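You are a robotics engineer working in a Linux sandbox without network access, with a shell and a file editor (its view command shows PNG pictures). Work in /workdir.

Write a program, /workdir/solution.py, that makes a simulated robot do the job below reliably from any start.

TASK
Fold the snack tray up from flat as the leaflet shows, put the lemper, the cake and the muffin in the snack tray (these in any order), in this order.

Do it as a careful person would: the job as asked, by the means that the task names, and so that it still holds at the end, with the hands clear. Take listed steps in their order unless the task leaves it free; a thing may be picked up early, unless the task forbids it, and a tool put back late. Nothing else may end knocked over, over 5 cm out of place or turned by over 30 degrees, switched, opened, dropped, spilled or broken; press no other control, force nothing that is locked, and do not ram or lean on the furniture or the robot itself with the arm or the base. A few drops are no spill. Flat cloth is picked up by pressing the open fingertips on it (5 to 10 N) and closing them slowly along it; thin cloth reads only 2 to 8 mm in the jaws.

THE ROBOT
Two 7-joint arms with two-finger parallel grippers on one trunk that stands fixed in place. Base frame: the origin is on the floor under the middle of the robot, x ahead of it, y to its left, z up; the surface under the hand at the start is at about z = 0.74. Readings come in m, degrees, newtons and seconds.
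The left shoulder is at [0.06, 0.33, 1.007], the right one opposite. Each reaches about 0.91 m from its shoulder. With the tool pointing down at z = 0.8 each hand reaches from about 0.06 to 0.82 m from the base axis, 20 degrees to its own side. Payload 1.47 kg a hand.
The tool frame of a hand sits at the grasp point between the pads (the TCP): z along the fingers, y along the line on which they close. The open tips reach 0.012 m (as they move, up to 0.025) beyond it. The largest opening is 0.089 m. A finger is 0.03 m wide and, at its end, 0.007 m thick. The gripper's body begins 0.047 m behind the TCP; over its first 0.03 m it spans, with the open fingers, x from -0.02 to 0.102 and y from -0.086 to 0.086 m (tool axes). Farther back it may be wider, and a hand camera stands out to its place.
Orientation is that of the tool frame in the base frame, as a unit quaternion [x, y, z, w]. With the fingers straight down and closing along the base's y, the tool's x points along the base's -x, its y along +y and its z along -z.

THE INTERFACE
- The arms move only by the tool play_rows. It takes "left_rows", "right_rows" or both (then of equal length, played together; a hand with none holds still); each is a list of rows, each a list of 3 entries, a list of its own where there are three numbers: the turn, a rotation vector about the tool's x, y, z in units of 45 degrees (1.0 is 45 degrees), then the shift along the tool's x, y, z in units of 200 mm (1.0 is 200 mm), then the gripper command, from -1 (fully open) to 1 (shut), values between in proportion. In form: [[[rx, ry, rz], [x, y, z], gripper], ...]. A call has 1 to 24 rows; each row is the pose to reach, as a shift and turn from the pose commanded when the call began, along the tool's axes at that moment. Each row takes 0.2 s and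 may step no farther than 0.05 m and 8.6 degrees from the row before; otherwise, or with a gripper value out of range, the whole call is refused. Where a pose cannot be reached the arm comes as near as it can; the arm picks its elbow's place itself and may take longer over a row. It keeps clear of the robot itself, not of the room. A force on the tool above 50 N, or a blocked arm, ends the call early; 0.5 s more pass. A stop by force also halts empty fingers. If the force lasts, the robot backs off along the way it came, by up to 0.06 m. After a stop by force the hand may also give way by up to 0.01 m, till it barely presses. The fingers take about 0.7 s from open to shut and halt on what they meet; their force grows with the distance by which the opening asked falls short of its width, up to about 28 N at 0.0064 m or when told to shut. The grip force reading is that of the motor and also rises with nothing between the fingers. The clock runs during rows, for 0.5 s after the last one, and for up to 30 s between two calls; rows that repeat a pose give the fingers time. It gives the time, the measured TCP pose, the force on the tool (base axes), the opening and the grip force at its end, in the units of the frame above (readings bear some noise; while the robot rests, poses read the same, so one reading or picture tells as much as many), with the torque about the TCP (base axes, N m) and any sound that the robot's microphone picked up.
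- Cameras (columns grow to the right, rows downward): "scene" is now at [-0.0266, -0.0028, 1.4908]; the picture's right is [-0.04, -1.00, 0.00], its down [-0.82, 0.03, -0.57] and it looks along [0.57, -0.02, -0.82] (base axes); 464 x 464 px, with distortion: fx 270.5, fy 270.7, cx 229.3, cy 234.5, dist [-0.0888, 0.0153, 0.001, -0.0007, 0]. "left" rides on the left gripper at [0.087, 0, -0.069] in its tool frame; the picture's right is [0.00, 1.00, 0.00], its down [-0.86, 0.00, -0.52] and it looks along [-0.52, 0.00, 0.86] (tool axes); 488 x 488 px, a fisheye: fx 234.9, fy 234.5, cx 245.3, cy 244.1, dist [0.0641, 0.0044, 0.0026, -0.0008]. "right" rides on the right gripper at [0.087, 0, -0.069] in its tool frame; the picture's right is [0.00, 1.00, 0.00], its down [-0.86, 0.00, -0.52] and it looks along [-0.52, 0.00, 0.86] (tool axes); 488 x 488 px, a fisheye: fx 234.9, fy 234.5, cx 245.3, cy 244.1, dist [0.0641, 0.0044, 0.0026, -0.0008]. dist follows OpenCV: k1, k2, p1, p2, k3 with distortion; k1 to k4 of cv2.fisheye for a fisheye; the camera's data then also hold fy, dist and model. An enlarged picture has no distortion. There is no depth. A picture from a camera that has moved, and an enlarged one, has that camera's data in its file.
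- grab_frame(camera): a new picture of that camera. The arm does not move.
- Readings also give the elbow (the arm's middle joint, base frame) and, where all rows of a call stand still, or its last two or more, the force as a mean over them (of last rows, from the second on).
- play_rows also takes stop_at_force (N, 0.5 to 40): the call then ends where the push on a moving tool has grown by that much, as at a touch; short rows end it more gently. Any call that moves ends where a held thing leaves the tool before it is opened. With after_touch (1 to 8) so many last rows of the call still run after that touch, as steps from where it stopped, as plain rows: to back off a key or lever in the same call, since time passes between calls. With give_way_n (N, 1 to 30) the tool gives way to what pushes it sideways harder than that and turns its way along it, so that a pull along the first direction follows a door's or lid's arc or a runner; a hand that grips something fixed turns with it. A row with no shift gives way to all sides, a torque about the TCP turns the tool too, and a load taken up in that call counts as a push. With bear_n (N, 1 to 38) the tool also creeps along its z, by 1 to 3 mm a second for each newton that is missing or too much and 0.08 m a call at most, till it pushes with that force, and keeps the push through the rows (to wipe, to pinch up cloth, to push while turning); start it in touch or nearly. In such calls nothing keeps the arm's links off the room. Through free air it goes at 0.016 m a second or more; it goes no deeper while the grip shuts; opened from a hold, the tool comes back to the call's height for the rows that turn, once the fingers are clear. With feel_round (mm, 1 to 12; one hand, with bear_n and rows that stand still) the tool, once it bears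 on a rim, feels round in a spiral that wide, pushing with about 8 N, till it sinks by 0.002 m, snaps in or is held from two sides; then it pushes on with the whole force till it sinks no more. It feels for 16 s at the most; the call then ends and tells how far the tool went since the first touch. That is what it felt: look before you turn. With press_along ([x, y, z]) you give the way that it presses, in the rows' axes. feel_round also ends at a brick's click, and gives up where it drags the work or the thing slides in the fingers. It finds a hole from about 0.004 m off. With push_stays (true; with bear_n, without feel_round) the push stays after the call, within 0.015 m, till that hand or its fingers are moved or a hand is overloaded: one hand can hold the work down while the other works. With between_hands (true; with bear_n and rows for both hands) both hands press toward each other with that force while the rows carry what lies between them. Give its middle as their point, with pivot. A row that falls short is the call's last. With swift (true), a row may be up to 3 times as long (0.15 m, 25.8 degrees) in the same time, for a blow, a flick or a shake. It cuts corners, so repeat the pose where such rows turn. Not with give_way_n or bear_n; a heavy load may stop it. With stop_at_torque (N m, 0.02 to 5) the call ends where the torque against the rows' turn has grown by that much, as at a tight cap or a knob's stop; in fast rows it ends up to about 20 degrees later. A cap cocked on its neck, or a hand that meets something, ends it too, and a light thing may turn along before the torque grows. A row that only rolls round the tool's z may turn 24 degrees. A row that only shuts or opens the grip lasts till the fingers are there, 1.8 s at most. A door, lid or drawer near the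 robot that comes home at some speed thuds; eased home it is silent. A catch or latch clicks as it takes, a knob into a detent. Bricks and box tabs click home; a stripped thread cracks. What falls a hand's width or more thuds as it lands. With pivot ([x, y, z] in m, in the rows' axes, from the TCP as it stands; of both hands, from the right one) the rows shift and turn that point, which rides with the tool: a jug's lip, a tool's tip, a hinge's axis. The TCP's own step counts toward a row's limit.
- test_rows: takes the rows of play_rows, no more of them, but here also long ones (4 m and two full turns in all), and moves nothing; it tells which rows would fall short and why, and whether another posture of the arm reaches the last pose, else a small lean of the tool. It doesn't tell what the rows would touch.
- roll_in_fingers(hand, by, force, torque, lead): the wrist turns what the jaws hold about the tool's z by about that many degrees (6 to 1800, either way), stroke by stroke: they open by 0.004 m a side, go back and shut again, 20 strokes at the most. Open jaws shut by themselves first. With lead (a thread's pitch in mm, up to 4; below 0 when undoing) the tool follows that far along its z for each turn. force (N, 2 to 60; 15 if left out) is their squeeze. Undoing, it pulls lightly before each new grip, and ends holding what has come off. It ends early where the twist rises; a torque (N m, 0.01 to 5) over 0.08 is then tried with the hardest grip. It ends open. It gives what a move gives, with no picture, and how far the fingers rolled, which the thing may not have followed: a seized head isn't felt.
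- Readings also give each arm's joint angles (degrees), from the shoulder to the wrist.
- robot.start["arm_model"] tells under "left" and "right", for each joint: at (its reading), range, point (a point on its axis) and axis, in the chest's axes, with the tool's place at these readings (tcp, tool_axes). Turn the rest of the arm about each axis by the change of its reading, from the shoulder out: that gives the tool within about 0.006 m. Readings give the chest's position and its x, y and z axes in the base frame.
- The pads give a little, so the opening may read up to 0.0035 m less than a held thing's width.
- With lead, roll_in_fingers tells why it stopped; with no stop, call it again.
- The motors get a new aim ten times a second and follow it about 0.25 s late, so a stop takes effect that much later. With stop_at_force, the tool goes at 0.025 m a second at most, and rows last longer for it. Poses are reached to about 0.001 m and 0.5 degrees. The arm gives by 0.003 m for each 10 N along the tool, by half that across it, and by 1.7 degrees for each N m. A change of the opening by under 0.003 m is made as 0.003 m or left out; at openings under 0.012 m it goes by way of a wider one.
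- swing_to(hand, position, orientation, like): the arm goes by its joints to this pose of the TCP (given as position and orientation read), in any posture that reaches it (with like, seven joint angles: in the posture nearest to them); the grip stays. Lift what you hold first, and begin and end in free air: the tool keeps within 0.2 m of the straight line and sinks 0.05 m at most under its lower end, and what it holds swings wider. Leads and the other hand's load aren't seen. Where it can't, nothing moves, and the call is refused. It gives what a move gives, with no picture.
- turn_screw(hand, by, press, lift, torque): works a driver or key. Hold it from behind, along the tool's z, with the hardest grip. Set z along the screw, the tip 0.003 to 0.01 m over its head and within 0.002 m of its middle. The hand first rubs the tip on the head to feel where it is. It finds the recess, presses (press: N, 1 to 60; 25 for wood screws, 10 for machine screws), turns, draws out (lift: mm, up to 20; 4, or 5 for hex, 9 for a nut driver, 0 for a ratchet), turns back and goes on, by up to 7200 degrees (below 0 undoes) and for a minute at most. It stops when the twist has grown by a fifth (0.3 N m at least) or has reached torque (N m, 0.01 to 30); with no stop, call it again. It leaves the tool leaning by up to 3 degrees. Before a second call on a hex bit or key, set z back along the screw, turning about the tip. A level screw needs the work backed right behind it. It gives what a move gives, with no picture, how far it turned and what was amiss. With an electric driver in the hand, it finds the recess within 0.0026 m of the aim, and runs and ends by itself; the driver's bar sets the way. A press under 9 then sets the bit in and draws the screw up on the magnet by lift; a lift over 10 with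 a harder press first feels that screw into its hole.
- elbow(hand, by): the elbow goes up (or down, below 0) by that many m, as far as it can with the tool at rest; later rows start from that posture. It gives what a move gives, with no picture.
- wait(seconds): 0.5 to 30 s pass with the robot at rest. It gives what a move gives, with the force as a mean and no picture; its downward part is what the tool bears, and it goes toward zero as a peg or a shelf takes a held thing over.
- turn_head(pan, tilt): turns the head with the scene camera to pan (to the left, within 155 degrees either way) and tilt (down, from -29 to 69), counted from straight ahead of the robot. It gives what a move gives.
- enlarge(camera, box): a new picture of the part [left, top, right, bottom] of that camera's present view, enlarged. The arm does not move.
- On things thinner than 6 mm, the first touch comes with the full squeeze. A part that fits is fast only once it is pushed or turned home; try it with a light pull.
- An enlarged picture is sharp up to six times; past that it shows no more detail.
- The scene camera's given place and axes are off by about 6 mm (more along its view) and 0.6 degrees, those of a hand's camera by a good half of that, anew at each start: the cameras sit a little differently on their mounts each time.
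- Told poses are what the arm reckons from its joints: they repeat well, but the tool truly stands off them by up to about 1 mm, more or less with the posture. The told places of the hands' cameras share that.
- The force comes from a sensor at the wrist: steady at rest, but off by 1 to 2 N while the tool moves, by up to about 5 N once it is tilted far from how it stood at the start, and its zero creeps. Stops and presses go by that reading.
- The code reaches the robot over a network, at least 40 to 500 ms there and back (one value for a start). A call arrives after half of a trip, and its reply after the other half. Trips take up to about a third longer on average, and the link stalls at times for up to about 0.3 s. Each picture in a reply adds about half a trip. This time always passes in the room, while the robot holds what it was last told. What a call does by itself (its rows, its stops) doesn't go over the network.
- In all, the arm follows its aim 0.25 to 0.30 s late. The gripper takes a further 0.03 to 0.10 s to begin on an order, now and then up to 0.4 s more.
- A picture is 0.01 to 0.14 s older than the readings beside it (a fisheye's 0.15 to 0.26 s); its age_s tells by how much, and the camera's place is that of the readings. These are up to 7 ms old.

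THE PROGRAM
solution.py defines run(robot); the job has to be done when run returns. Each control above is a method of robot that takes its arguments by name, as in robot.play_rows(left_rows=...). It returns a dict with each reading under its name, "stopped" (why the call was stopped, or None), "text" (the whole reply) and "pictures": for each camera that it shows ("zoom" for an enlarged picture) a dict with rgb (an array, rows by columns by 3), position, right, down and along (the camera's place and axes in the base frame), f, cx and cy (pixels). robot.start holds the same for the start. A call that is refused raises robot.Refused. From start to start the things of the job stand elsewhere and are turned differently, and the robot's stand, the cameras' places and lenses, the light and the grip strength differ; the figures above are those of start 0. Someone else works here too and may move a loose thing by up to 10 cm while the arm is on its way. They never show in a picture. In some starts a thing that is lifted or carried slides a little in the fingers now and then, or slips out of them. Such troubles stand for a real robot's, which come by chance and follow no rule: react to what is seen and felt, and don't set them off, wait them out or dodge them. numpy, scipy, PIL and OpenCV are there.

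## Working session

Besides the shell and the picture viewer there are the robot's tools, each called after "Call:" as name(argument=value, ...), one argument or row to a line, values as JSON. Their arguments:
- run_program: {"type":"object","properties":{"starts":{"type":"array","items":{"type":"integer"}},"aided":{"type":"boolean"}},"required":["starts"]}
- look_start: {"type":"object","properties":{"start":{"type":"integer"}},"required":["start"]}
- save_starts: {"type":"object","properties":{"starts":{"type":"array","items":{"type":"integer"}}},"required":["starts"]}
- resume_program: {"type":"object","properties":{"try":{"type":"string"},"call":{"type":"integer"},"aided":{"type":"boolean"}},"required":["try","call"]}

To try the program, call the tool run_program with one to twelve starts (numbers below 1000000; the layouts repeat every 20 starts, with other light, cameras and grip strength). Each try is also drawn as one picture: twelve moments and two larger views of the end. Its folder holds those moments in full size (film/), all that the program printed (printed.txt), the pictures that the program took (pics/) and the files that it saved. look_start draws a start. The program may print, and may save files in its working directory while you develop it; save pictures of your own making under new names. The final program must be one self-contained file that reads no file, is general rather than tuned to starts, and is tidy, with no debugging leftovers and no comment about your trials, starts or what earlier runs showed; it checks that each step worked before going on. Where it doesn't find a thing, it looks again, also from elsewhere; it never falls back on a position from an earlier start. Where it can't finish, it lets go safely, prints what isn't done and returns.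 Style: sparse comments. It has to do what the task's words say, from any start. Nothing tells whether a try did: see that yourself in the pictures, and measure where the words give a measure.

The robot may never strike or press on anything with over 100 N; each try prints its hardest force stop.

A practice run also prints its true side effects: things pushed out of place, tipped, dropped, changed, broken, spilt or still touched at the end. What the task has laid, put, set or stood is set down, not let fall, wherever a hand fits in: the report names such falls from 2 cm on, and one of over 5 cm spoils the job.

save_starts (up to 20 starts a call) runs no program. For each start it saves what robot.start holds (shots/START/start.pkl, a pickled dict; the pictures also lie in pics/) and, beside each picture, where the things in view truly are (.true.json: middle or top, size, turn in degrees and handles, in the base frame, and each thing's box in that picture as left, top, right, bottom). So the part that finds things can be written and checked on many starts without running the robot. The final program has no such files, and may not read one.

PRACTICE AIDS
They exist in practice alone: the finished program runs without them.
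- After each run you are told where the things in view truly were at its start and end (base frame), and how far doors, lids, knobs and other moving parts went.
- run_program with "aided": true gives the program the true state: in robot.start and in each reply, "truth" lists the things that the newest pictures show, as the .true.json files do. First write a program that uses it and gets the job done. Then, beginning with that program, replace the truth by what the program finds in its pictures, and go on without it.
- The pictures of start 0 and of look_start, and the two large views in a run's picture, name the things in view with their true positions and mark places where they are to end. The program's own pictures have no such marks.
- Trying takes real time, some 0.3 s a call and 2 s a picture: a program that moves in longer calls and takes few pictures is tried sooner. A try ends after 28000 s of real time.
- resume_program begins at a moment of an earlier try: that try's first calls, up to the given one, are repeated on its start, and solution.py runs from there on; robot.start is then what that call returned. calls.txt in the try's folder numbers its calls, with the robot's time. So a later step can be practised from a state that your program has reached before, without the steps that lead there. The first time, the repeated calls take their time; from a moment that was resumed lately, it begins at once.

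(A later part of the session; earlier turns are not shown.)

View /workdir/v/scenes0.png

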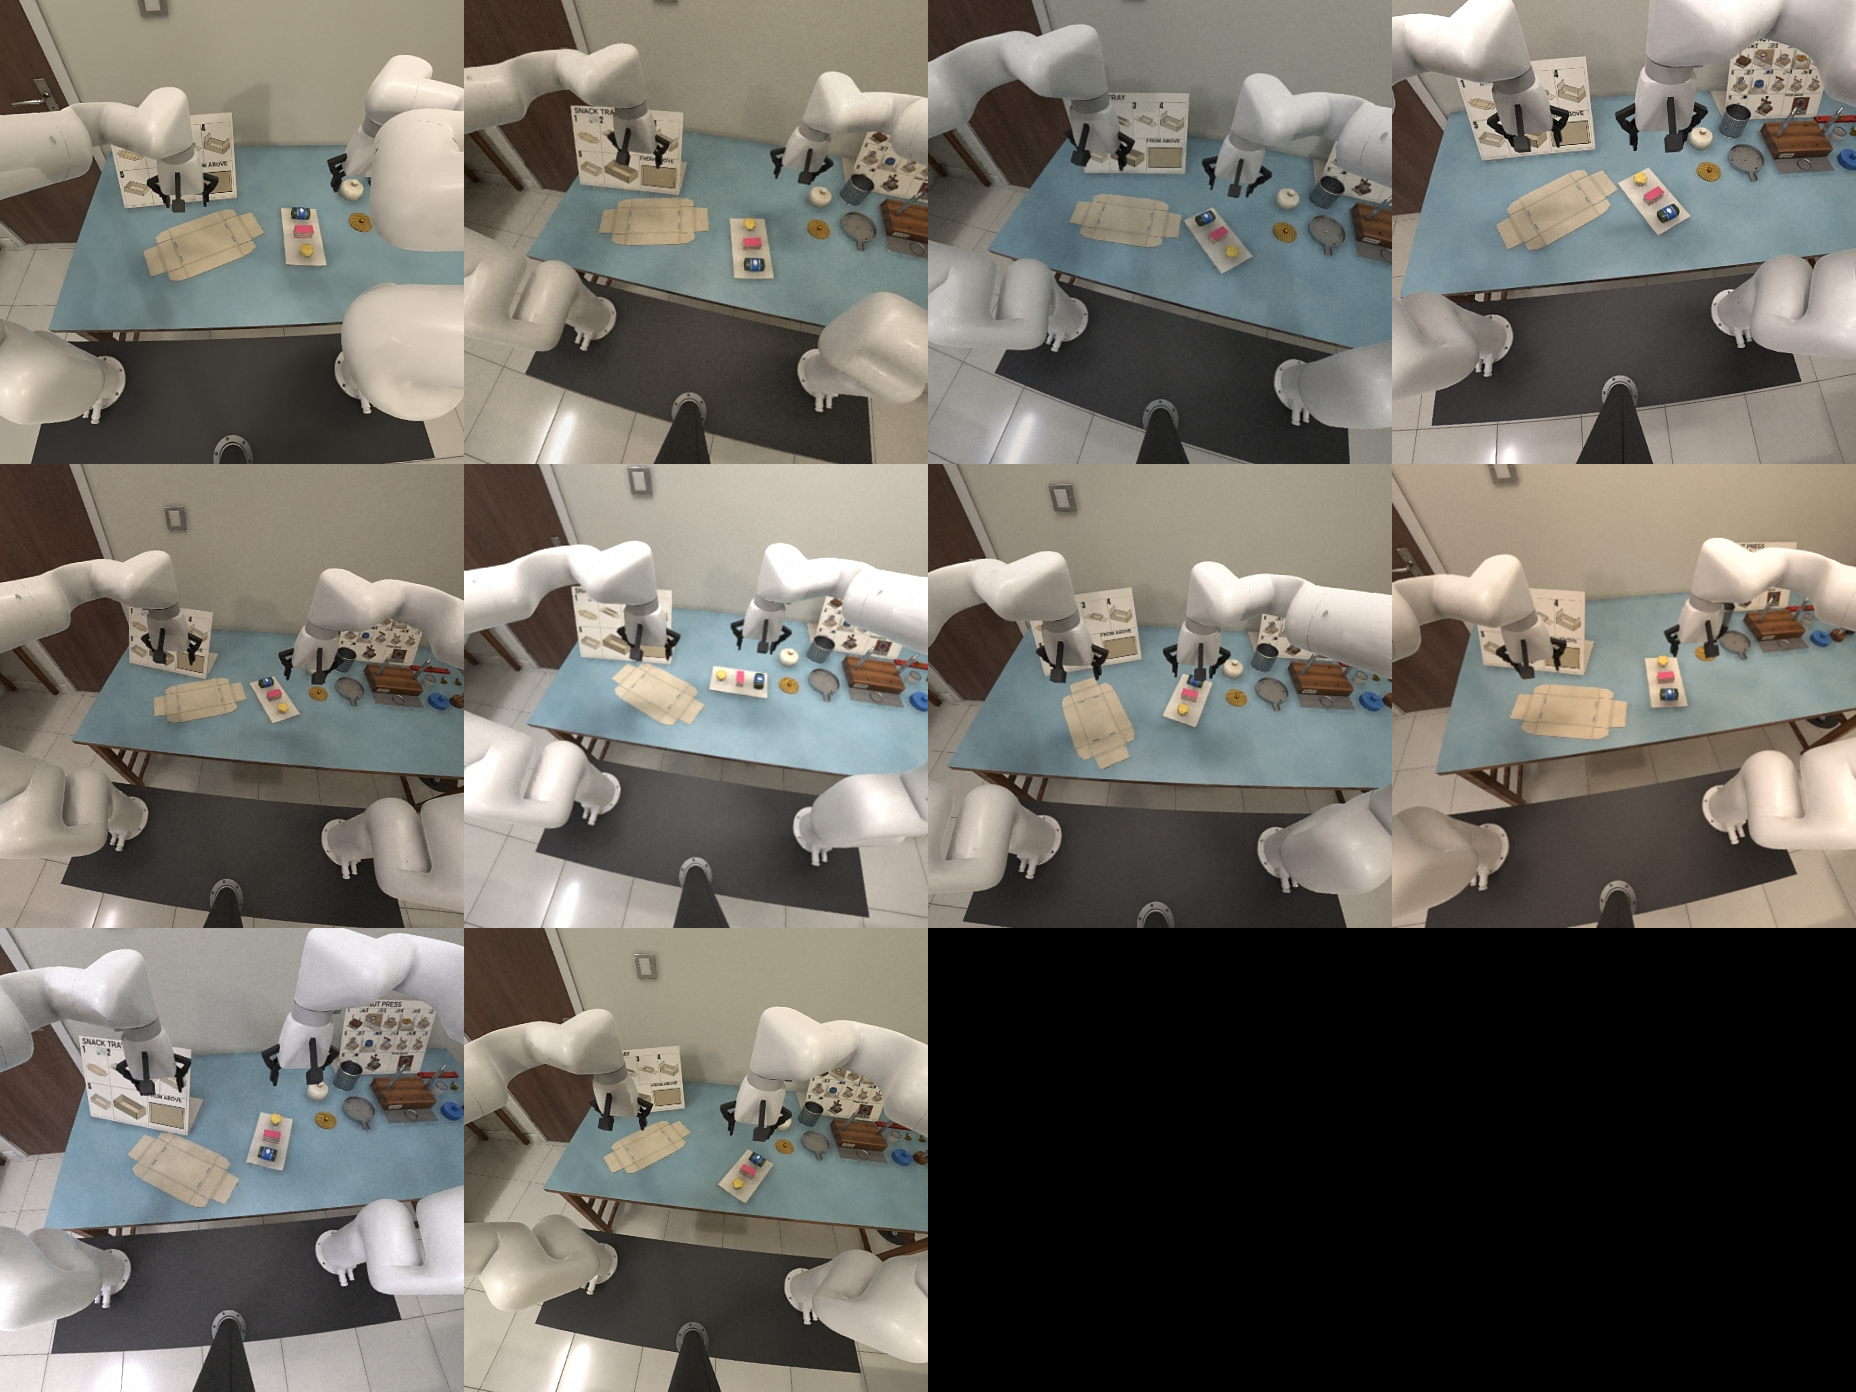

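View /workdir/v/scenes1.png

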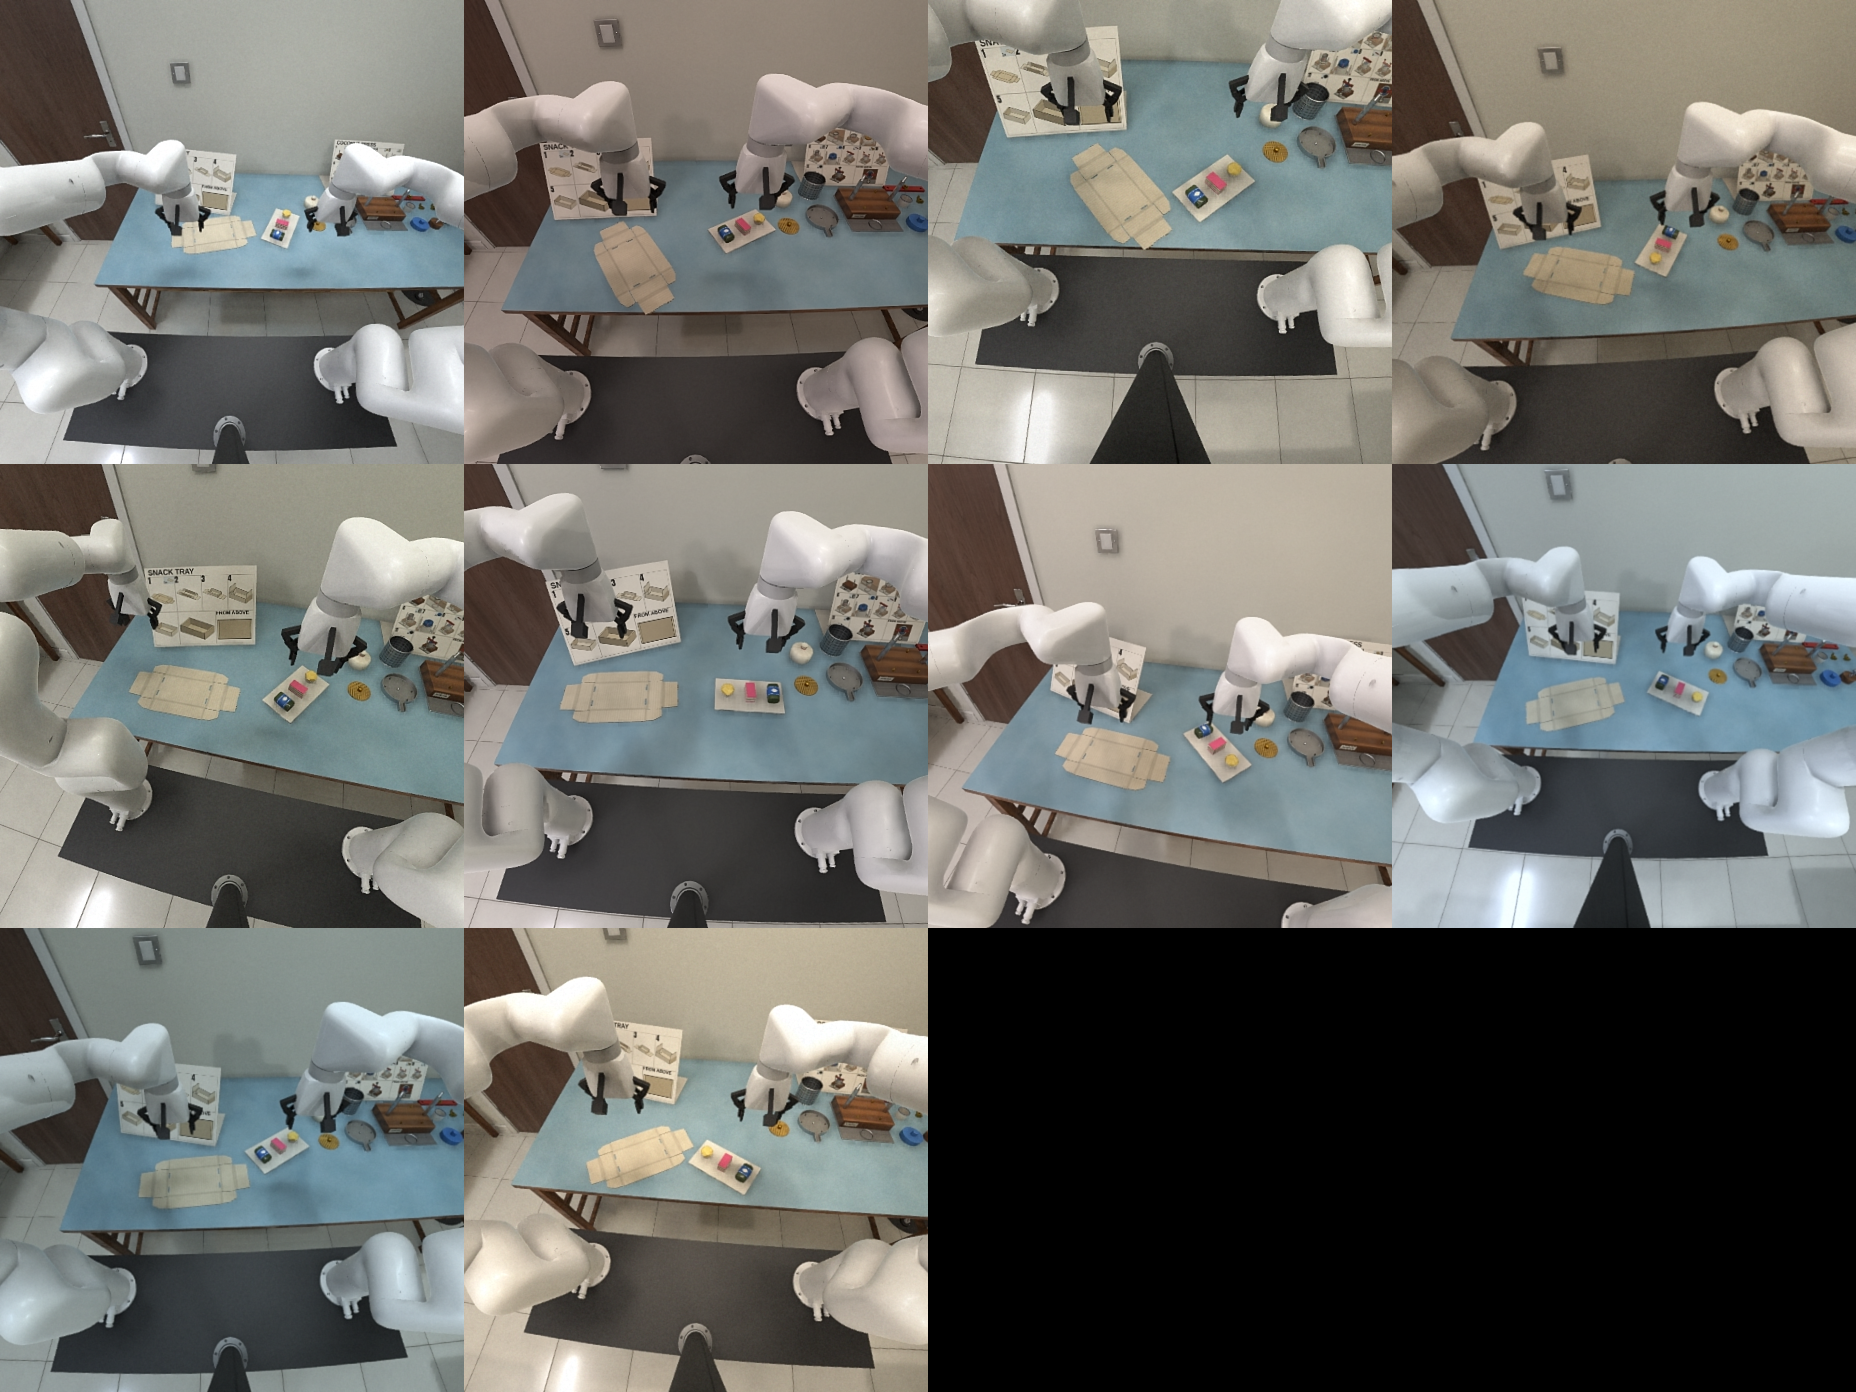

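```bash
cd /workdir; python3 -c "
import json,pickle
import numpy as np
for i in range(20):
    T={}
    for c in ['scene','left','right']:
        for t in json.load(open(f'shots/{i}/pics/000_{c}.true.json'))['things']: T[t['name']]=t
    s=pickle.load(open(f'shots/{i}/start.pkl','rb'))
    print(i, 'L',s['left_position'],'R',s['right_position'], s['head pan, tilt'], s['chest position'])
    for n,t in T.items():
        if 'size' in t: print('   ',n,t.get('centre',t.get('top')),t['size'],t['yaw'],t.get('foot_top_z'))
"
```

```text
0 L [0.4521, 0.0993, 0.9801] R [0.4317, -0.3147, 1.0431] [-2.1, 55.0] [-0.0002, -0.0, 1.0068]
    snack tray [0.48, 0.072, 0.741] [0.196, 0.113, 0.003] 112.0 [0.74, 0.743]
    lemper [0.573, -0.264, 0.766] [0.038, 0.06, 0.034] 174.0 [0.749, 0.783]
    snack tray inside [0.477, 0.071, 0.743] [0.152, 0.086] 112.0 None
    cake [0.495, -0.259, 0.765] [0.06, 0.03, 0.032] 89.0 [0.749, 0.78]
    muffin [0.418, -0.253, 0.767] [0.044, 0.043, 0.036] 86.0 [0.749, 0.785]
1 L [0.4602, 0.2717, 1.0132] R [0.5405, -0.1599, 0.976] [13.1, 58.8] [0.0, -0.0003, 1.0069]
    snack tray [0.442, 0.268, 0.741] [0.196, 0.113, 0.003] -75.0 [0.74, 0.743]
    lemper [0.334, -0.109, 0.766] [0.038, 0.06, 0.034] 10.0 [0.749, 0.783]
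    snack tray inside [0.446, 0.269, 0.743] [0.152, 0.086] -75.0 None
    cake [0.41, -0.092, 0.765] [0.06, 0.03, 0.032] -75.0 [0.749, 0.78]
    muffin [0.485, -0.075, 0.767] [0.044, 0.043, 0.036] -78.0 [0.749, 0.785]
    cake board [0.41, -0.092, 0.744] [0.13, 0.235, 0.009] -78.0 [0.74, 0.749]
    sieve disc [0.545, -0.335, 0.75] [0.086, 0.086, 0.021] -90.0 [0.74, 0.761]
    tray leaflet [0.656, 0.427, 0.873] [0.42, 0.193, 0.265] -85.0 [0.74, 1.005]
    pulp bag [0.685, -0.335, 0.772] [0.082, 0.082, 0.065] -90.0 [0.74, 0.805]
2 L [0.398, 0.2853, 1.0603] R [0.4615, -0.0382, 0.9894] [15.5, 58.3] [-0.0, -0.0001, 1.0071]
    snack tray [0.448, 0.285, 0.741] [0.196, 0.113, 0.003] -84.0 [0.74, 0.743]
    lemper [0.508, 0.004, 0.766] [0.038, 0.06, 0.034] -138.0 [0.749, 0.783]
    snack tray inside [0.452, 0.285, 0.743] [0.152, 0.086] -84.0 None
    cake [0.452, -0.05, 0.765] [0.06, 0.03, 0.032] 137.0 [0.749, 0.78]
    muffin [0.396, -0.103, 0.767] [0.044, 0.043, 0.036] 134.0 [0.749, 0.785]
    cake board [0.452, -0.05, 0.744] [0.13, 0.235, 0.009] 134.0 [0.74, 0.749]
3 L [0.4427, 0.1337, 1.0354] R [0.3694, -0.1295, 1.0812] [-5.8, 63.7] [-0.0001, 0.0001, 1.0072]
    snack tray [0.452, 0.145, 0.741] [0.196, 0.113, 0.003] -63.0 [0.74, 0.743]
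    lemper [0.375, -0.201, 0.766] [0.038, 0.06, 0.034] 24.0 [0.749, 0.783]
    snack tray inside [0.455, 0.146, 0.743] [0.152, 0.086] -63.0 None
    cake [0.445, -0.166, 0.765] [0.06, 0.03, 0.032] -61.0 [0.749, 0.78]
    muffin [0.514, -0.132, 0.767] [0.044, 0.043, 0.036] -64.0 [0.749, 0.785]
4 L [0.4494, 0.2113, 1.0663] R [0.432, -0.1675, 1.0528] [6.0, 51.7] [-0.0, 0.0001, 1.007]
    snack tray [0.558, 0.193, 0.741] [0.196, 0.113, 0.003] -71.0 [0.74, 0.743]
    lemper [0.663, -0.093, 0.766] [0.038, 0.06, 0.034] -156.0 [0.749, 0.783]
    snack tray inside [0.562, 0.195, 0.743] [0.152, 0.086] -71.0 None
    cake [0.593, -0.128, 0.765] [0.06, 0.03, 0.032] 119.0 [0.749, 0.78]
    muffin [0.524, -0.163, 0.767] [0.044, 0.043, 0.036] 116.0 [0.749, 0.785]
    cake board [0.593, -0.128, 0.744] [0.13, 0.235, 0.009] 116.0 [0.74, 0.749]
5 L [0.4113, 0.2116, 1.0281] R [0.5045, -0.0853, 1.0103] [9.7, 56.1] [-0.0, 0.0001, 1.0069]
    snack tray [0.473, 0.256, 0.741] [0.196, 0.113, 0.003] 66.0 [0.74, 0.743]
    lemper [0.574, -0.153, 0.766] [0.038, 0.06, 0.034] 87.0 [0.749, 0.783]
    snack tray inside [0.47, 0.258, 0.743] [0.152, 0.086] 66.0 None
    cake [0.576, -0.075, 0.765] [0.06, 0.03, 0.032] 2.0 [0.749, 0.78]
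    muffin [0.577, 0.002, 0.767] [0.044, 0.043, 0.036] -1.0 [0.749, 0.785]
    cake board [0.576, -0.075, 0.744] [0.13, 0.235, 0.009] -1.0 [0.74, 0.749]
    sieve disc [0.595, -0.285, 0.75] [0.086, 0.086, 0.021] -90.0 [0.74, 0.761]
6 L [0.4046, 0.2248, 1.0471] R [0.4576, -0.0728, 1.0156] [2.6, 52.2] [-0.0002, -0.0, 1.007]
    snack tray [0.473, 0.249, 0.741] [0.196, 0.113, 0.003] 29.0 [0.74, 0.743]
    lemper [0.651, -0.121, 0.766] [0.038, 0.06, 0.034] 158.0 [0.749, 0.783]
    snack tray inside [0.471, 0.252, 0.743] [0.152, 0.086] 29.0 None
    cake [0.578, -0.094, 0.765] [0.06, 0.03, 0.032] 73.0 [0.749, 0.78]
    muffin [0.505, -0.068, 0.767] [0.044, 0.043, 0.036] 70.0 [0.749, 0.785]
    cake board [0.578, -0.094, 0.744] [0.13, 0.235, 0.009] 70.0 [0.74, 0.749]
    sieve disc [0.595, -0.285, 0.75] [0.086, 0.086, 0.021] -90.0 [0.74, 0.761]
7 L [0.4458, 0.1237, 0.9926] R [0.4384, -0.2918, 0.9971] [-8.9, 55.7] [-0.0002, -0.0, 1.007]
    snack tray [0.459, 0.085, 0.741] [0.196, 0.113, 0.003] -104.0 [0.74, 0.743]
    lemper [0.451, -0.269, 0.766] [0.038, 0.06, 0.034] -9.0 [0.749, 0.783]
    snack tray inside [0.463, 0.084, 0.743] [0.152, 0.086] -104.0 None
    cake [0.529, -0.278, 0.765] [0.06, 0.03, 0.032] -94.0 [0.749, 0.78]
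    muffin [0.605, -0.286, 0.767] [0.044, 0.043, 0.036] -97.0 [0.749, 0.785]
    cake board [0.529, -0.278, 0.744] [0.13, 0.235, 0.009] -97.0 [0.74, 0.749]
8 L [0.4459, 0.124, 1.0497] R [0.4164, -0.2028, 1.0792] [-4.4, 60.4] [-0.0001, -0.0, 1.007]
    snack tray [0.387, 0.126, 0.741] [0.196, 0.113, 0.003] -123.0 [0.74, 0.743]
    lemper [0.397, -0.174, 0.766] [0.038, 0.06, 0.034] -23.0 [0.749, 0.783]
    snack tray inside [0.39, 0.124, 0.743] [0.152, 0.086] -123.0 None
    cake [0.47, -0.202, 0.765] [0.06, 0.03, 0.032] -108.0 [0.749, 0.78]
    muffin [0.542, -0.229, 0.767] [0.044, 0.043, 0.036] -111.0 [0.749, 0.785]
    cake board [0.47, -0.202, 0.744] [0.13, 0.235, 0.009] -111.0 [0.74, 0.749]
    tray leaflet [0.674, 0.27, 0.873] [0.42, 0.193, 0.265] -109.0 [0.74, 1.005]
9 L [0.3882, 0.252, 1.061] R [0.3807, -0.0903, 1.0807] [6.8, 53.9] [-0.0001, 0.0, 1.0069]
    snack tray [0.575, 0.287, 0.741] [0.196, 0.113, 0.003] 132.0 [0.74, 0.743]
    lemper [0.534, -0.196, 0.766] [0.038, 0.06, 0.034] 146.0 [0.749, 0.783]
    snack tray inside [0.572, 0.285, 0.743] [0.152, 0.086] 132.0 None
    cake [0.468, -0.154, 0.765] [0.06, 0.03, 0.032] 61.0 [0.749, 0.78]
    muffin [0.402, -0.113, 0.767] [0.044, 0.043, 0.036] 58.0 [0.749, 0.785]
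    cake board [0.468, -0.154, 0.744] [0.13, 0.235, 0.009] 58.0 [0.74, 0.749]
10 L [0.4367, 0.1518, 0.9965] R [0.4444, -0.3089, 0.995] [0.5, 49.7] [0.0001, -0.0, 1.0069]
    snack tray [0.627, 0.088, 0.741] [0.196, 0.113, 0.003] -79.0 [0.74, 0.743]
    lemper [0.601, -0.211, 0.766] [0.038, 0.06, 0.034] -28.0 [0.749, 0.783]
    snack tray inside [0.631, 0.089, 0.743] [0.152, 0.086] -79.0 None
    cake [0.672, -0.244, 0.765] [0.06, 0.03, 0.032] -113.0 [0.749, 0.78]
    muffin [0.741, -0.278, 0.767] [0.044, 0.043, 0.036] -116.0 [0.749, 0.785]
    cake board [0.672, -0.244, 0.744] [0.13, 0.235, 0.009] -116.0 [0.74, 0.749]
    sieve disc [0.695, -0.435, 0.75] [0.086, 0.086, 0.021] -90.0 [0.74, 0.761]
11 L [0.4383, 0.1492, 1.0532] R [0.4402, -0.145, 1.0657] [-0.4, 50.4] [0.0, -0.0, 1.007]
    snack tray [0.48, 0.211, 0.741] [0.196, 0.113, 0.003] 33.0 [0.74, 0.743]
    lemper [0.585, -0.124, 0.766] [0.038, 0.06, 0.034] -64.0 [0.749, 0.783]
    snack tray inside [0.478, 0.215, 0.743] [0.152, 0.086] 33.0 None
    cake [0.622, -0.193, 0.765] [0.06, 0.03, 0.032] -149.0 [0.749, 0.78]
    muffin [0.658, -0.261, 0.767] [0.044, 0.043, 0.036] -152.0 [0.749, 0.785]
    cake board [0.622, -0.193, 0.744] [0.13, 0.235, 0.009] -152.0 [0.74, 0.749]
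12 L [0.4298, 0.1717, 0.999] R [0.4505, -0.2246, 1.0029] [1.2, 68.8] [0.0002, 0.0, 1.007]
    snack tray [0.372, 0.129, 0.741] [0.196, 0.113, 0.003] -141.0 [0.74, 0.743]
    lemper [0.348, -0.107, 0.766] [0.038, 0.06, 0.034] -53.0 [0.749, 0.783]
    snack tray inside [0.374, 0.126, 0.743] [0.152, 0.086] -141.0 None
    cake [0.397, -0.167, 0.765] [0.06, 0.03, 0.032] -138.0 [0.749, 0.78]
    muffin [0.446, -0.227, 0.767] [0.044, 0.043, 0.036] -141.0 [0.749, 0.785]
    cake board [0.397, -0.167, 0.744] [0.13, 0.235, 0.009] -141.0 [0.74, 0.749]
    sieve disc [0.545, -0.385, 0.75] [0.086, 0.086, 0.021] -90.0 [0.74, 0.761]
13 L [0.4348, 0.1566, 1.021] R [0.425, -0.1826, 1.0583] [-3.1, 48.5] [0.0001, -0.0001, 1.0069]
    snack tray [0.474, 0.124, 0.741] [0.196, 0.113, 0.003] -105.0 [0.74, 0.743]
    lemper [0.638, -0.244, 0.766] [0.038, 0.06, 0.034] 146.0 [0.749, 0.783]
    snack tray inside [0.478, 0.123, 0.743] [0.152, 0.086] -105.0 None
    cake [0.572, -0.202, 0.765] [0.06, 0.03, 0.032] 61.0 [0.749, 0.78]
    muffin [0.507, -0.161, 0.767] [0.044, 0.043, 0.036] 58.0 [0.749, 0.785]
14 L [0.5117, 0.4204, 0.9901] R [0.3822, -0.0875, 1.0721] [12.9, 56.0] [0.0002, 0.0, 1.0068]
    snack tray [0.455, 0.299, 0.741] [0.196, 0.113, 0.003] -89.0 [0.74, 0.743]
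    lemper [0.469, -0.061, 0.766] [0.038, 0.06, 0.034] -36.0 [0.749, 0.783]
    snack tray inside [0.459, 0.299, 0.743] [0.152, 0.086] -89.0 None
    cake [0.534, -0.105, 0.765] [0.06, 0.03, 0.032] -121.0 [0.749, 0.78]
    muffin [0.598, -0.147, 0.767] [0.044, 0.043, 0.036] -124.0 [0.749, 0.785]
    tray leaflet [0.784, 0.312, 0.873] [0.42, 0.193, 0.265] -76.0 [0.74, 1.005]
    cake board [0.534, -0.105, 0.744] [0.13, 0.235, 0.009] -124.0 [0.74, 0.749]
15 L [0.4401, 0.2388, 1.0591] R [0.4402, -0.1434, 1.0377] [3.0, 56.0] [0.0001, -0.0001, 1.007]
    snack tray [0.466, 0.274, 0.741] [0.196, 0.113, 0.003] -85.0 [0.74, 0.743]
    lemper [0.485, -0.25, 0.766] [0.038, 0.06, 0.034] 87.0 [0.749, 0.783]
    snack tray inside [0.47, 0.274, 0.743] [0.152, 0.086] -85.0 None
    cake [0.487, -0.172, 0.765] [0.06, 0.03, 0.032] 2.0 [0.749, 0.78]
    muffin [0.489, -0.095, 0.767] [0.044, 0.043, 0.036] -1.0 [0.749, 0.785]
    cake board [0.487, -0.172, 0.744] [0.13, 0.235, 0.009] -1.0 [0.74, 0.749]
16 L [0.403, 0.2276, 1.032] R [0.4534, -0.0921, 1.0064] [9.7, 43.2] [0.0001, -0.0001, 1.007]
    snack tray [0.464, 0.262, 0.741] [0.196, 0.113, 0.003] 85.0 [0.74, 0.743]
    lemper [0.616, -0.05, 0.766] [0.038, 0.06, 0.034] -142.0 [0.749, 0.783]
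    snack tray inside [0.46, 0.262, 0.743] [0.152, 0.086] 85.0 None
    cake [0.556, -0.1, 0.765] [0.06, 0.03, 0.032] 133.0 [0.749, 0.78]
    muffin [0.497, -0.15, 0.767] [0.044, 0.043, 0.036] 130.0 [0.749, 0.785]
    cake board [0.556, -0.1, 0.744] [0.13, 0.235, 0.009] 130.0 [0.74, 0.749]
17 L [0.4432, 0.1343, 1.0055] R [0.4747, -0.1848, 0.9795] [1.6, 58.9] [-0.0001, -0.0002, 1.0071]
    snack tray [0.389, 0.193, 0.741] [0.196, 0.113, 0.003] 106.0 [0.74, 0.743]
    lemper [0.484, -0.169, 0.766] [0.038, 0.06, 0.034] -119.0 [0.749, 0.783]
    snack tray inside [0.385, 0.192, 0.743] [0.152, 0.086] 106.0 None
    cake [0.448, -0.238, 0.765] [0.06, 0.03, 0.032] 156.0 [0.749, 0.78]
    muffin [0.413, -0.306, 0.767] [0.044, 0.043, 0.036] 153.0 [0.749, 0.785]
    cake board [0.448, -0.238, 0.744] [0.13, 0.235, 0.009] 153.0 [0.74, 0.749]
    tray leaflet [0.714, 0.234, 0.873] [0.42, 0.193, 0.265] -96.0 [0.74, 1.005]
18 L [0.4418, 0.1388, 1.0027] R [0.4062, -0.2219, 1.0509] [-2.2, 54.2] [0.0, -0.0001, 1.007]
    snack tray [0.427, 0.116, 0.741] [0.196, 0.113, 0.003] 94.0 [0.74, 0.743]
    lemper [0.517, -0.145, 0.766] [0.038, 0.06, 0.034] -60.0 [0.749, 0.783]
    snack tray inside [0.423, 0.115, 0.743] [0.152, 0.086] 94.0 None
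    cake [0.558, -0.211, 0.765] [0.06, 0.03, 0.032] -145.0 [0.749, 0.78]
    muffin [0.599, -0.276, 0.767] [0.044, 0.043, 0.036] -148.0 [0.749, 0.785]
19 L [0.399, 0.2349, 1.0601] R [0.4443, -0.1291, 1.0069] [5.2, 56.9] [0.0002, 0.0001, 1.0068]
    snack tray [0.466, 0.257, 0.741] [0.196, 0.113, 0.003] -61.0 [0.74, 0.743]
    lemper [0.403, -0.128, 0.766] [0.038, 0.06, 0.034] 59.0 [0.749, 0.783]
    snack tray inside [0.469, 0.259, 0.743] [0.152, 0.086] -61.0 None
    cake [0.442, -0.061, 0.765] [0.06, 0.03, 0.032] -26.0 [0.749, 0.78]
    muffin [0.48, 0.006, 0.767] [0.044, 0.043, 0.036] -29.0 [0.749, 0.785]
    cake board [0.442, -0.061, 0.744] [0.13, 0.235, 0.009] -29.0 [0.74, 0.749]
    sieve disc [0.645, -0.285, 0.75] [0.086, 0.086, 0.021] -90.0 [0.74, 0.761]
```

```bash
cd /workdir; cat > solution.py <<'EOF'
import numpy as np
def run(robot):
    robot.enlarge(camera="scene", box=[135,90,270,195])
    robot.enlarge(camera="scene", box=[140,100,210,150])
    robot.enlarge(camera="scene", box=[190,100,262,150])
    robot.enlarge(camera="scene", box=[140,140,210,190])
    robot.enlarge(camera="scene", box=[190,140,262,190])
    robot.enlarge(camera="scene", box=[120,190,250,270])
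    robot.enlarge(camera="scene", box=[255,190,335,270])
    print(robot.start.get('truth'))
    print([m for m in dir(robot) if not m.startswith('_')])
EOF
```

```text
(no output)
```

Call:
run_program(
  starts=[14],
  aided=true,
)

```text
start 14: the program ran to its end; ended at 4 s after 7 calls; force stops 0; side effects: none; picture: runs/002_start14/film.png
truly, at the start (base frame, m): snack tray middle [0.455, 0.299, 0.741], turned -89.0 degrees; lemper middle [0.469, -0.061, 0.766], turned -36.0 degrees; snack tray inside top [0.459, 0.299, 0.743], turned -89.0 degrees; cake middle [0.534, -0.105, 0.765], turned -121.0 degrees; muffin middle [0.598, -0.147, 0.767], turned -124.0 degrees; snack tray left back ear middle [0.533, 0.419, 0.741], turned to 0.0 degrees (shut 90.0, open 0.0); snack tray left outer wall middle [0.453, 0.421, 0.741], turned to 0.0 degrees (shut 90.0, open 0.0); snack tray left wall top middle [0.453, 0.449, 0.741], turned to -0.0 degrees (shut 90.0, open 0.0); snack tray left inner wall middle [0.453, 0.475, 0.741], turned to -0.0 degrees (shut 90.0, open 0.0); snack tray back wall middle [0.535, 0.3, 0.741], turned to -0.0 degrees (shut 90.0, open 0.0); snack tray left front ear middle [0.374, 0.417, 0.741], turned to -0.0 degrees (shut 90.0, open 0.0); snack tray front wall middle [0.374, 0.298, 0.741], turned to -0.0 degrees (shut 90.0, open 0.0); tray leaflet middle [0.784, 0.312, 0.873], turned -76.0 degrees; snack tray right back ear middle [0.535, 0.18, 0.741], turned to -0.0 degrees (shut 90.0, open 0.0); snack tray right outer wall middle [0.456, 0.176, 0.741], turned to 0.0 degrees (shut 90.0, open 0.0); cake board middle [0.534, -0.105, 0.744], turned -124.0 degrees
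truly, at the end (base frame, m): snack tray middle [0.455, 0.299, 0.741], turned -89.0 degrees; lemper middle [0.469, -0.061, 0.766], turned -36.0 degrees; snack tray inside top [0.459, 0.299, 0.743], turned -89.0 degrees; cake middle [0.534, -0.105, 0.765], turned -121.0 degrees; muffin middle [0.598, -0.147, 0.767], turned -124.0 degrees; snack tray left back ear middle [0.533, 0.419, 0.741], turned to 0.0 degrees (shut 90.0, open 0.0); snack tray left outer wall middle [0.453, 0.421, 0.741], turned to 0.0 degrees (shut 90.0, open 0.0); snack tray left wall top middle [0.453, 0.449, 0.741], turned to -0.0 degrees (shut 90.0, open 0.0); snack tray left inner wall middle [0.453, 0.475, 0.741], turned to -0.0 degrees (shut 90.0, open 0.0); snack tray back wall middle [0.535, 0.3, 0.741], turned to -0.0 degrees (shut 90.0, open 0.0); snack tray left front ear middle [0.374, 0.417, 0.741], turned to -0.0 degrees (shut 90.0, open 0.0); snack tray front wall middle [0.374, 0.298, 0.741], turned to -0.0 degrees (shut 90.0, open 0.0); tray leaflet middle [0.784, 0.312, 0.873], turned -76.0 degrees; snack tray right back ear middle [0.535, 0.18, 0.741], turned to -0.0 degrees (shut 90.0, open 0.0); snack tray right outer wall middle [0.456, 0.176, 0.741], turned to 0.0 degrees (shut 90.0, open 0.0); cake board middle [0.534, -0.105, 0.744], turned -124.0 degrees
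truly, parts that move: snack tray left back ear turns from 90 (shut) to 0 (open) degrees: 0 at the start, 0 to 0 on the way, 0 at the end; snack tray left outer wall turns from 90 (shut) to 0 (open) degrees: 0 at the start, 0 to 0 on the way, 0 at the end; snack tray left wall top turns from 90 (shut) to 0 (open) degrees: -0 at the start, -0 to -0 on the way, -0 at the end; snack tray left inner wall turns from 90 (shut) to 0 (open) degrees: -0 at the start, -0 to -0 on the way, -0 at the end; snack tray back wall turns from 90 (shut) to 0 (open) degrees: -0 at the start, -0 to -0 on the way, -0 at the end; snack tray left front ear turns from 90 (shut) to 0 (open) degrees: -0 at the start, -0 to -0 on the way, -0 at the end; snack tray front wall turns from 90 (shut) to 0 (open) degrees: -0 at the start, -0 to -0 on the way, -0 at the end; snack tray right back ear turns from 90 (shut) to 0 (open) degrees: -0 at the start, -0 to -0 on the way, -0 at the end
{'name': 'snack tray inside', 'top': [0.459, 0.299, 0.743], 'size': [0.152, 0.086], 'yaw': -89.0}, {'name': 'cake', 'centre': [0.534, -0.105, 0.765], 'size': [0.06, 0.03, 0.032], 'yaw': -121.0, 'tilt': 0, 'foot_top_z': [0.749, 0.78]}, {'name': 'muffin', 'centre': [0.598, -0.147, 0.767], 'size': [0.044, 0.043, 0.036], 'yaw': -124.0, 'tilt': 0, 'foot_top_z': [0.749, 0.785]}, {'name': 'snack tray left back ear', 'centre': [0.533, 0.419, 0.741], 'handles': [[0.528, 0.439, 0.741]], 'moves': 'turns', 'axis': [1.0, 0.01, 0.0], 'pivot': [0.535, 0.394, 0.741], 'now': 0.0, 'shut_open': [90.0, 0.0]}, {'name': 'snack tray left outer wall', 'centre': [0.453, 0.421, 0.741], 'moves': 'turns', 'axis': [1.0, 0.01, 0.0], 'pivot': [0.454, 0.397, 0.741], 'now': 0.0, 'shut_open': [90.0, 0.0]}, {'name': 'snack tray left wall top', 'centre':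 [0.453, 0.449, 0.741], 'moves': 'turns', 'axis': [1.0, 0.01, 0.0], 'pivot': [0.453, 0.445, 0.741], 'now': -0.0, 'shut_open': [90.0, 0.0]}, {'name': 'snack tray left inner wall', 'centre': [0.453, 0.475, 0.741], 'handles': [[0.453, 0.491, 0.741]], 'moves': 'turns', 'axis': [1.0, 0.01, 0.0], 'pivot': [0.453, 0.452, 0.741], 'now': -0.0, 'shut_open': [90.0, 0.0]}, {'name': 'snack tray back wall', 'centre': [0.535, 0.3, 0.741], 'moves': 'turns', 'axis': [0.01, -1.0, 0.0], 'pivot': [0.511, 0.299, 0.741], 'now': -0.0, 'shut_open': [90.0, 0.0]}, {'name': 'snack tray left front ear', 'centre': [0.374, 0.417, 0.741], 'handles': [[0.378, 0.437, 0.741]], 'moves': 'turns', 'axis': [1.0, 0.01, 0.0], 'pivot': [0.372, 0.393, 0.741], 'now': -0.0, 'shut_open': [90.0, 0.0]}, {'name': 'snack tray front wall', 'centre': [0.374, 0.298, 0.741], 'moves': 'turns', 'axis': [-0.01, 1.0, 0.0], 'pivot': [0.398, 0.298, 0.741], 'now': -0.0, 'shut_open': [90.0, 0.0]}, {'name': 'tray leaflet', 'centre': [0.784, 0.312, 0.873], 'size': [0.42, 0.193, 0.265], 'yaw': -76.0, 'tilt': 0, 'foot_top_z': [0.74, 1.005]}, {'name': 'snack tray right back ear', 'centre': [0.535, 0.18, 0.741], 'handles': [[0.531, 0.16, 0.741]], 'moves': 'turns', 'axis': [-1.0, -0.01, 0.0], 'pivot': [0.537, 0.205, 0.741], 'now': -0.0, 'shut_open': [90.0, 0.0]}, {'name': 'snack tray right outer wall', 'centre': [0.456, 0.176, 0.741], 'moves': 'turns', 'axis': [-1.0, -0.01, 0.0], 'pivot': [0.456, 0.2, 0.741], 'now': 0.0, 'shut_open': [90.0, 0.0]}, {'name': 'cake board', 'centre': [0.534, -0.105, 0.744], 'size': [0.13, 0.235, 0.009], 'yaw': -124.0, 'tilt': 0, 'foot_top_z': [0.74, 0.749]}]
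['Refused', 'start']
```

```bash
cd /workdir; ls -R runs/002_start14; cat runs/002_start14/calls.txt; python3 -c "
from PIL import Image
import glob
for f in sorted(glob.glob('runs/002_start14/pics/*.png')): print(f, Image.open(f).size)"
```

```text
runs/002_start14:
calls.txt
film
film.png
pics
printed.txt
solution.py

runs/002_start14/film:
00_0s.png
01_0s.png
02_0s.png
03_0s.png
04_0s.png
05_0s.png
06_4s.png
07_4s.png
08_4s.png
09_4s.png
10_4s.png
11_4s.png

runs/002_start14/pics:
000_left.json
000_left.png
000_right.json
000_right.png
000_scene.json
000_scene.png
001_zoom.json
001_zoom.png
002_zoom.json
002_zoom.png
003_zoom.json
003_zoom.png
004_zoom.json
004_zoom.png
005_zoom.json
005_zoom.png
006_zoom.json
006_zoom.png
007_zoom.json
007_zoom.png
1 0.2 s enlarge
2 0.7 s enlarge
3 1.3 s enlarge
4 1.7 s enlarge
5 2.3 s enlarge
6 2.7 s enlarge
7 3.3 s enlarge
runs/002_start14/pics/000_left.png (488, 488)
runs/002_start14/pics/000_right.png (488, 488)
runs/002_start14/pics/000_scene.png (464, 464)
runs/002_start14/pics/001_zoom.png (464, 464)
runs/002_start14/pics/002_zoom.png (464, 464)
runs/002_start14/pics/003_zoom.png (464, 464)
runs/002_start14/pics/004_zoom.png (464, 464)
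runs/002_start14/pics/005_zoom.png (464, 464)
runs/002_start14/pics/006_zoom.png (464, 464)
runs/002_start14/pics/007_zoom.png (464, 464)
```

```bash
cd /workdir; cat > mont.py <<'EOF'
import sys
from PIL import Image
out,cols,size=sys.argv[1],int(sys.argv[2]),int(sys.argv[3])
fs=sys.argv[4:]
rows=(len(fs)+cols-1)//cols
W=Image.new('RGB',(size*cols,size*rows))
for k,f in enumerate(fs):
    im=Image.open(f).convert('RGB'); s=size/max(im.size)
    W.paste(im.resize((int(im.size[0]*s),int(im.size[1]*s)),Image.LANCZOS),(size*(k%cols),size*(k//cols)))
W.save(out)
EOF
P=runs/002_start14/pics; python3 mont.py v/a.png 2 700 $P/002_zoom.png $P/003_zoom.png $P/004_zoom.png $P/005_zoom.png;  python3 mont.py v/b.png 3 600 $P/001_zoom.png $P/006_zoom.png $P/007_zoom.png; cat $P/006_zoom.json
```

```text
{"position": [-0.0295, 0.0167, 1.4896], "right": [0.2239, -0.9746, 0.0], "down": [-0.8076, -0.1855, -0.5598], "along": [0.5456, 0.1254, -0.8286], "f": 880.6, "cx": 390.9, "cy": 248.3, "age_s": 0.036}
```

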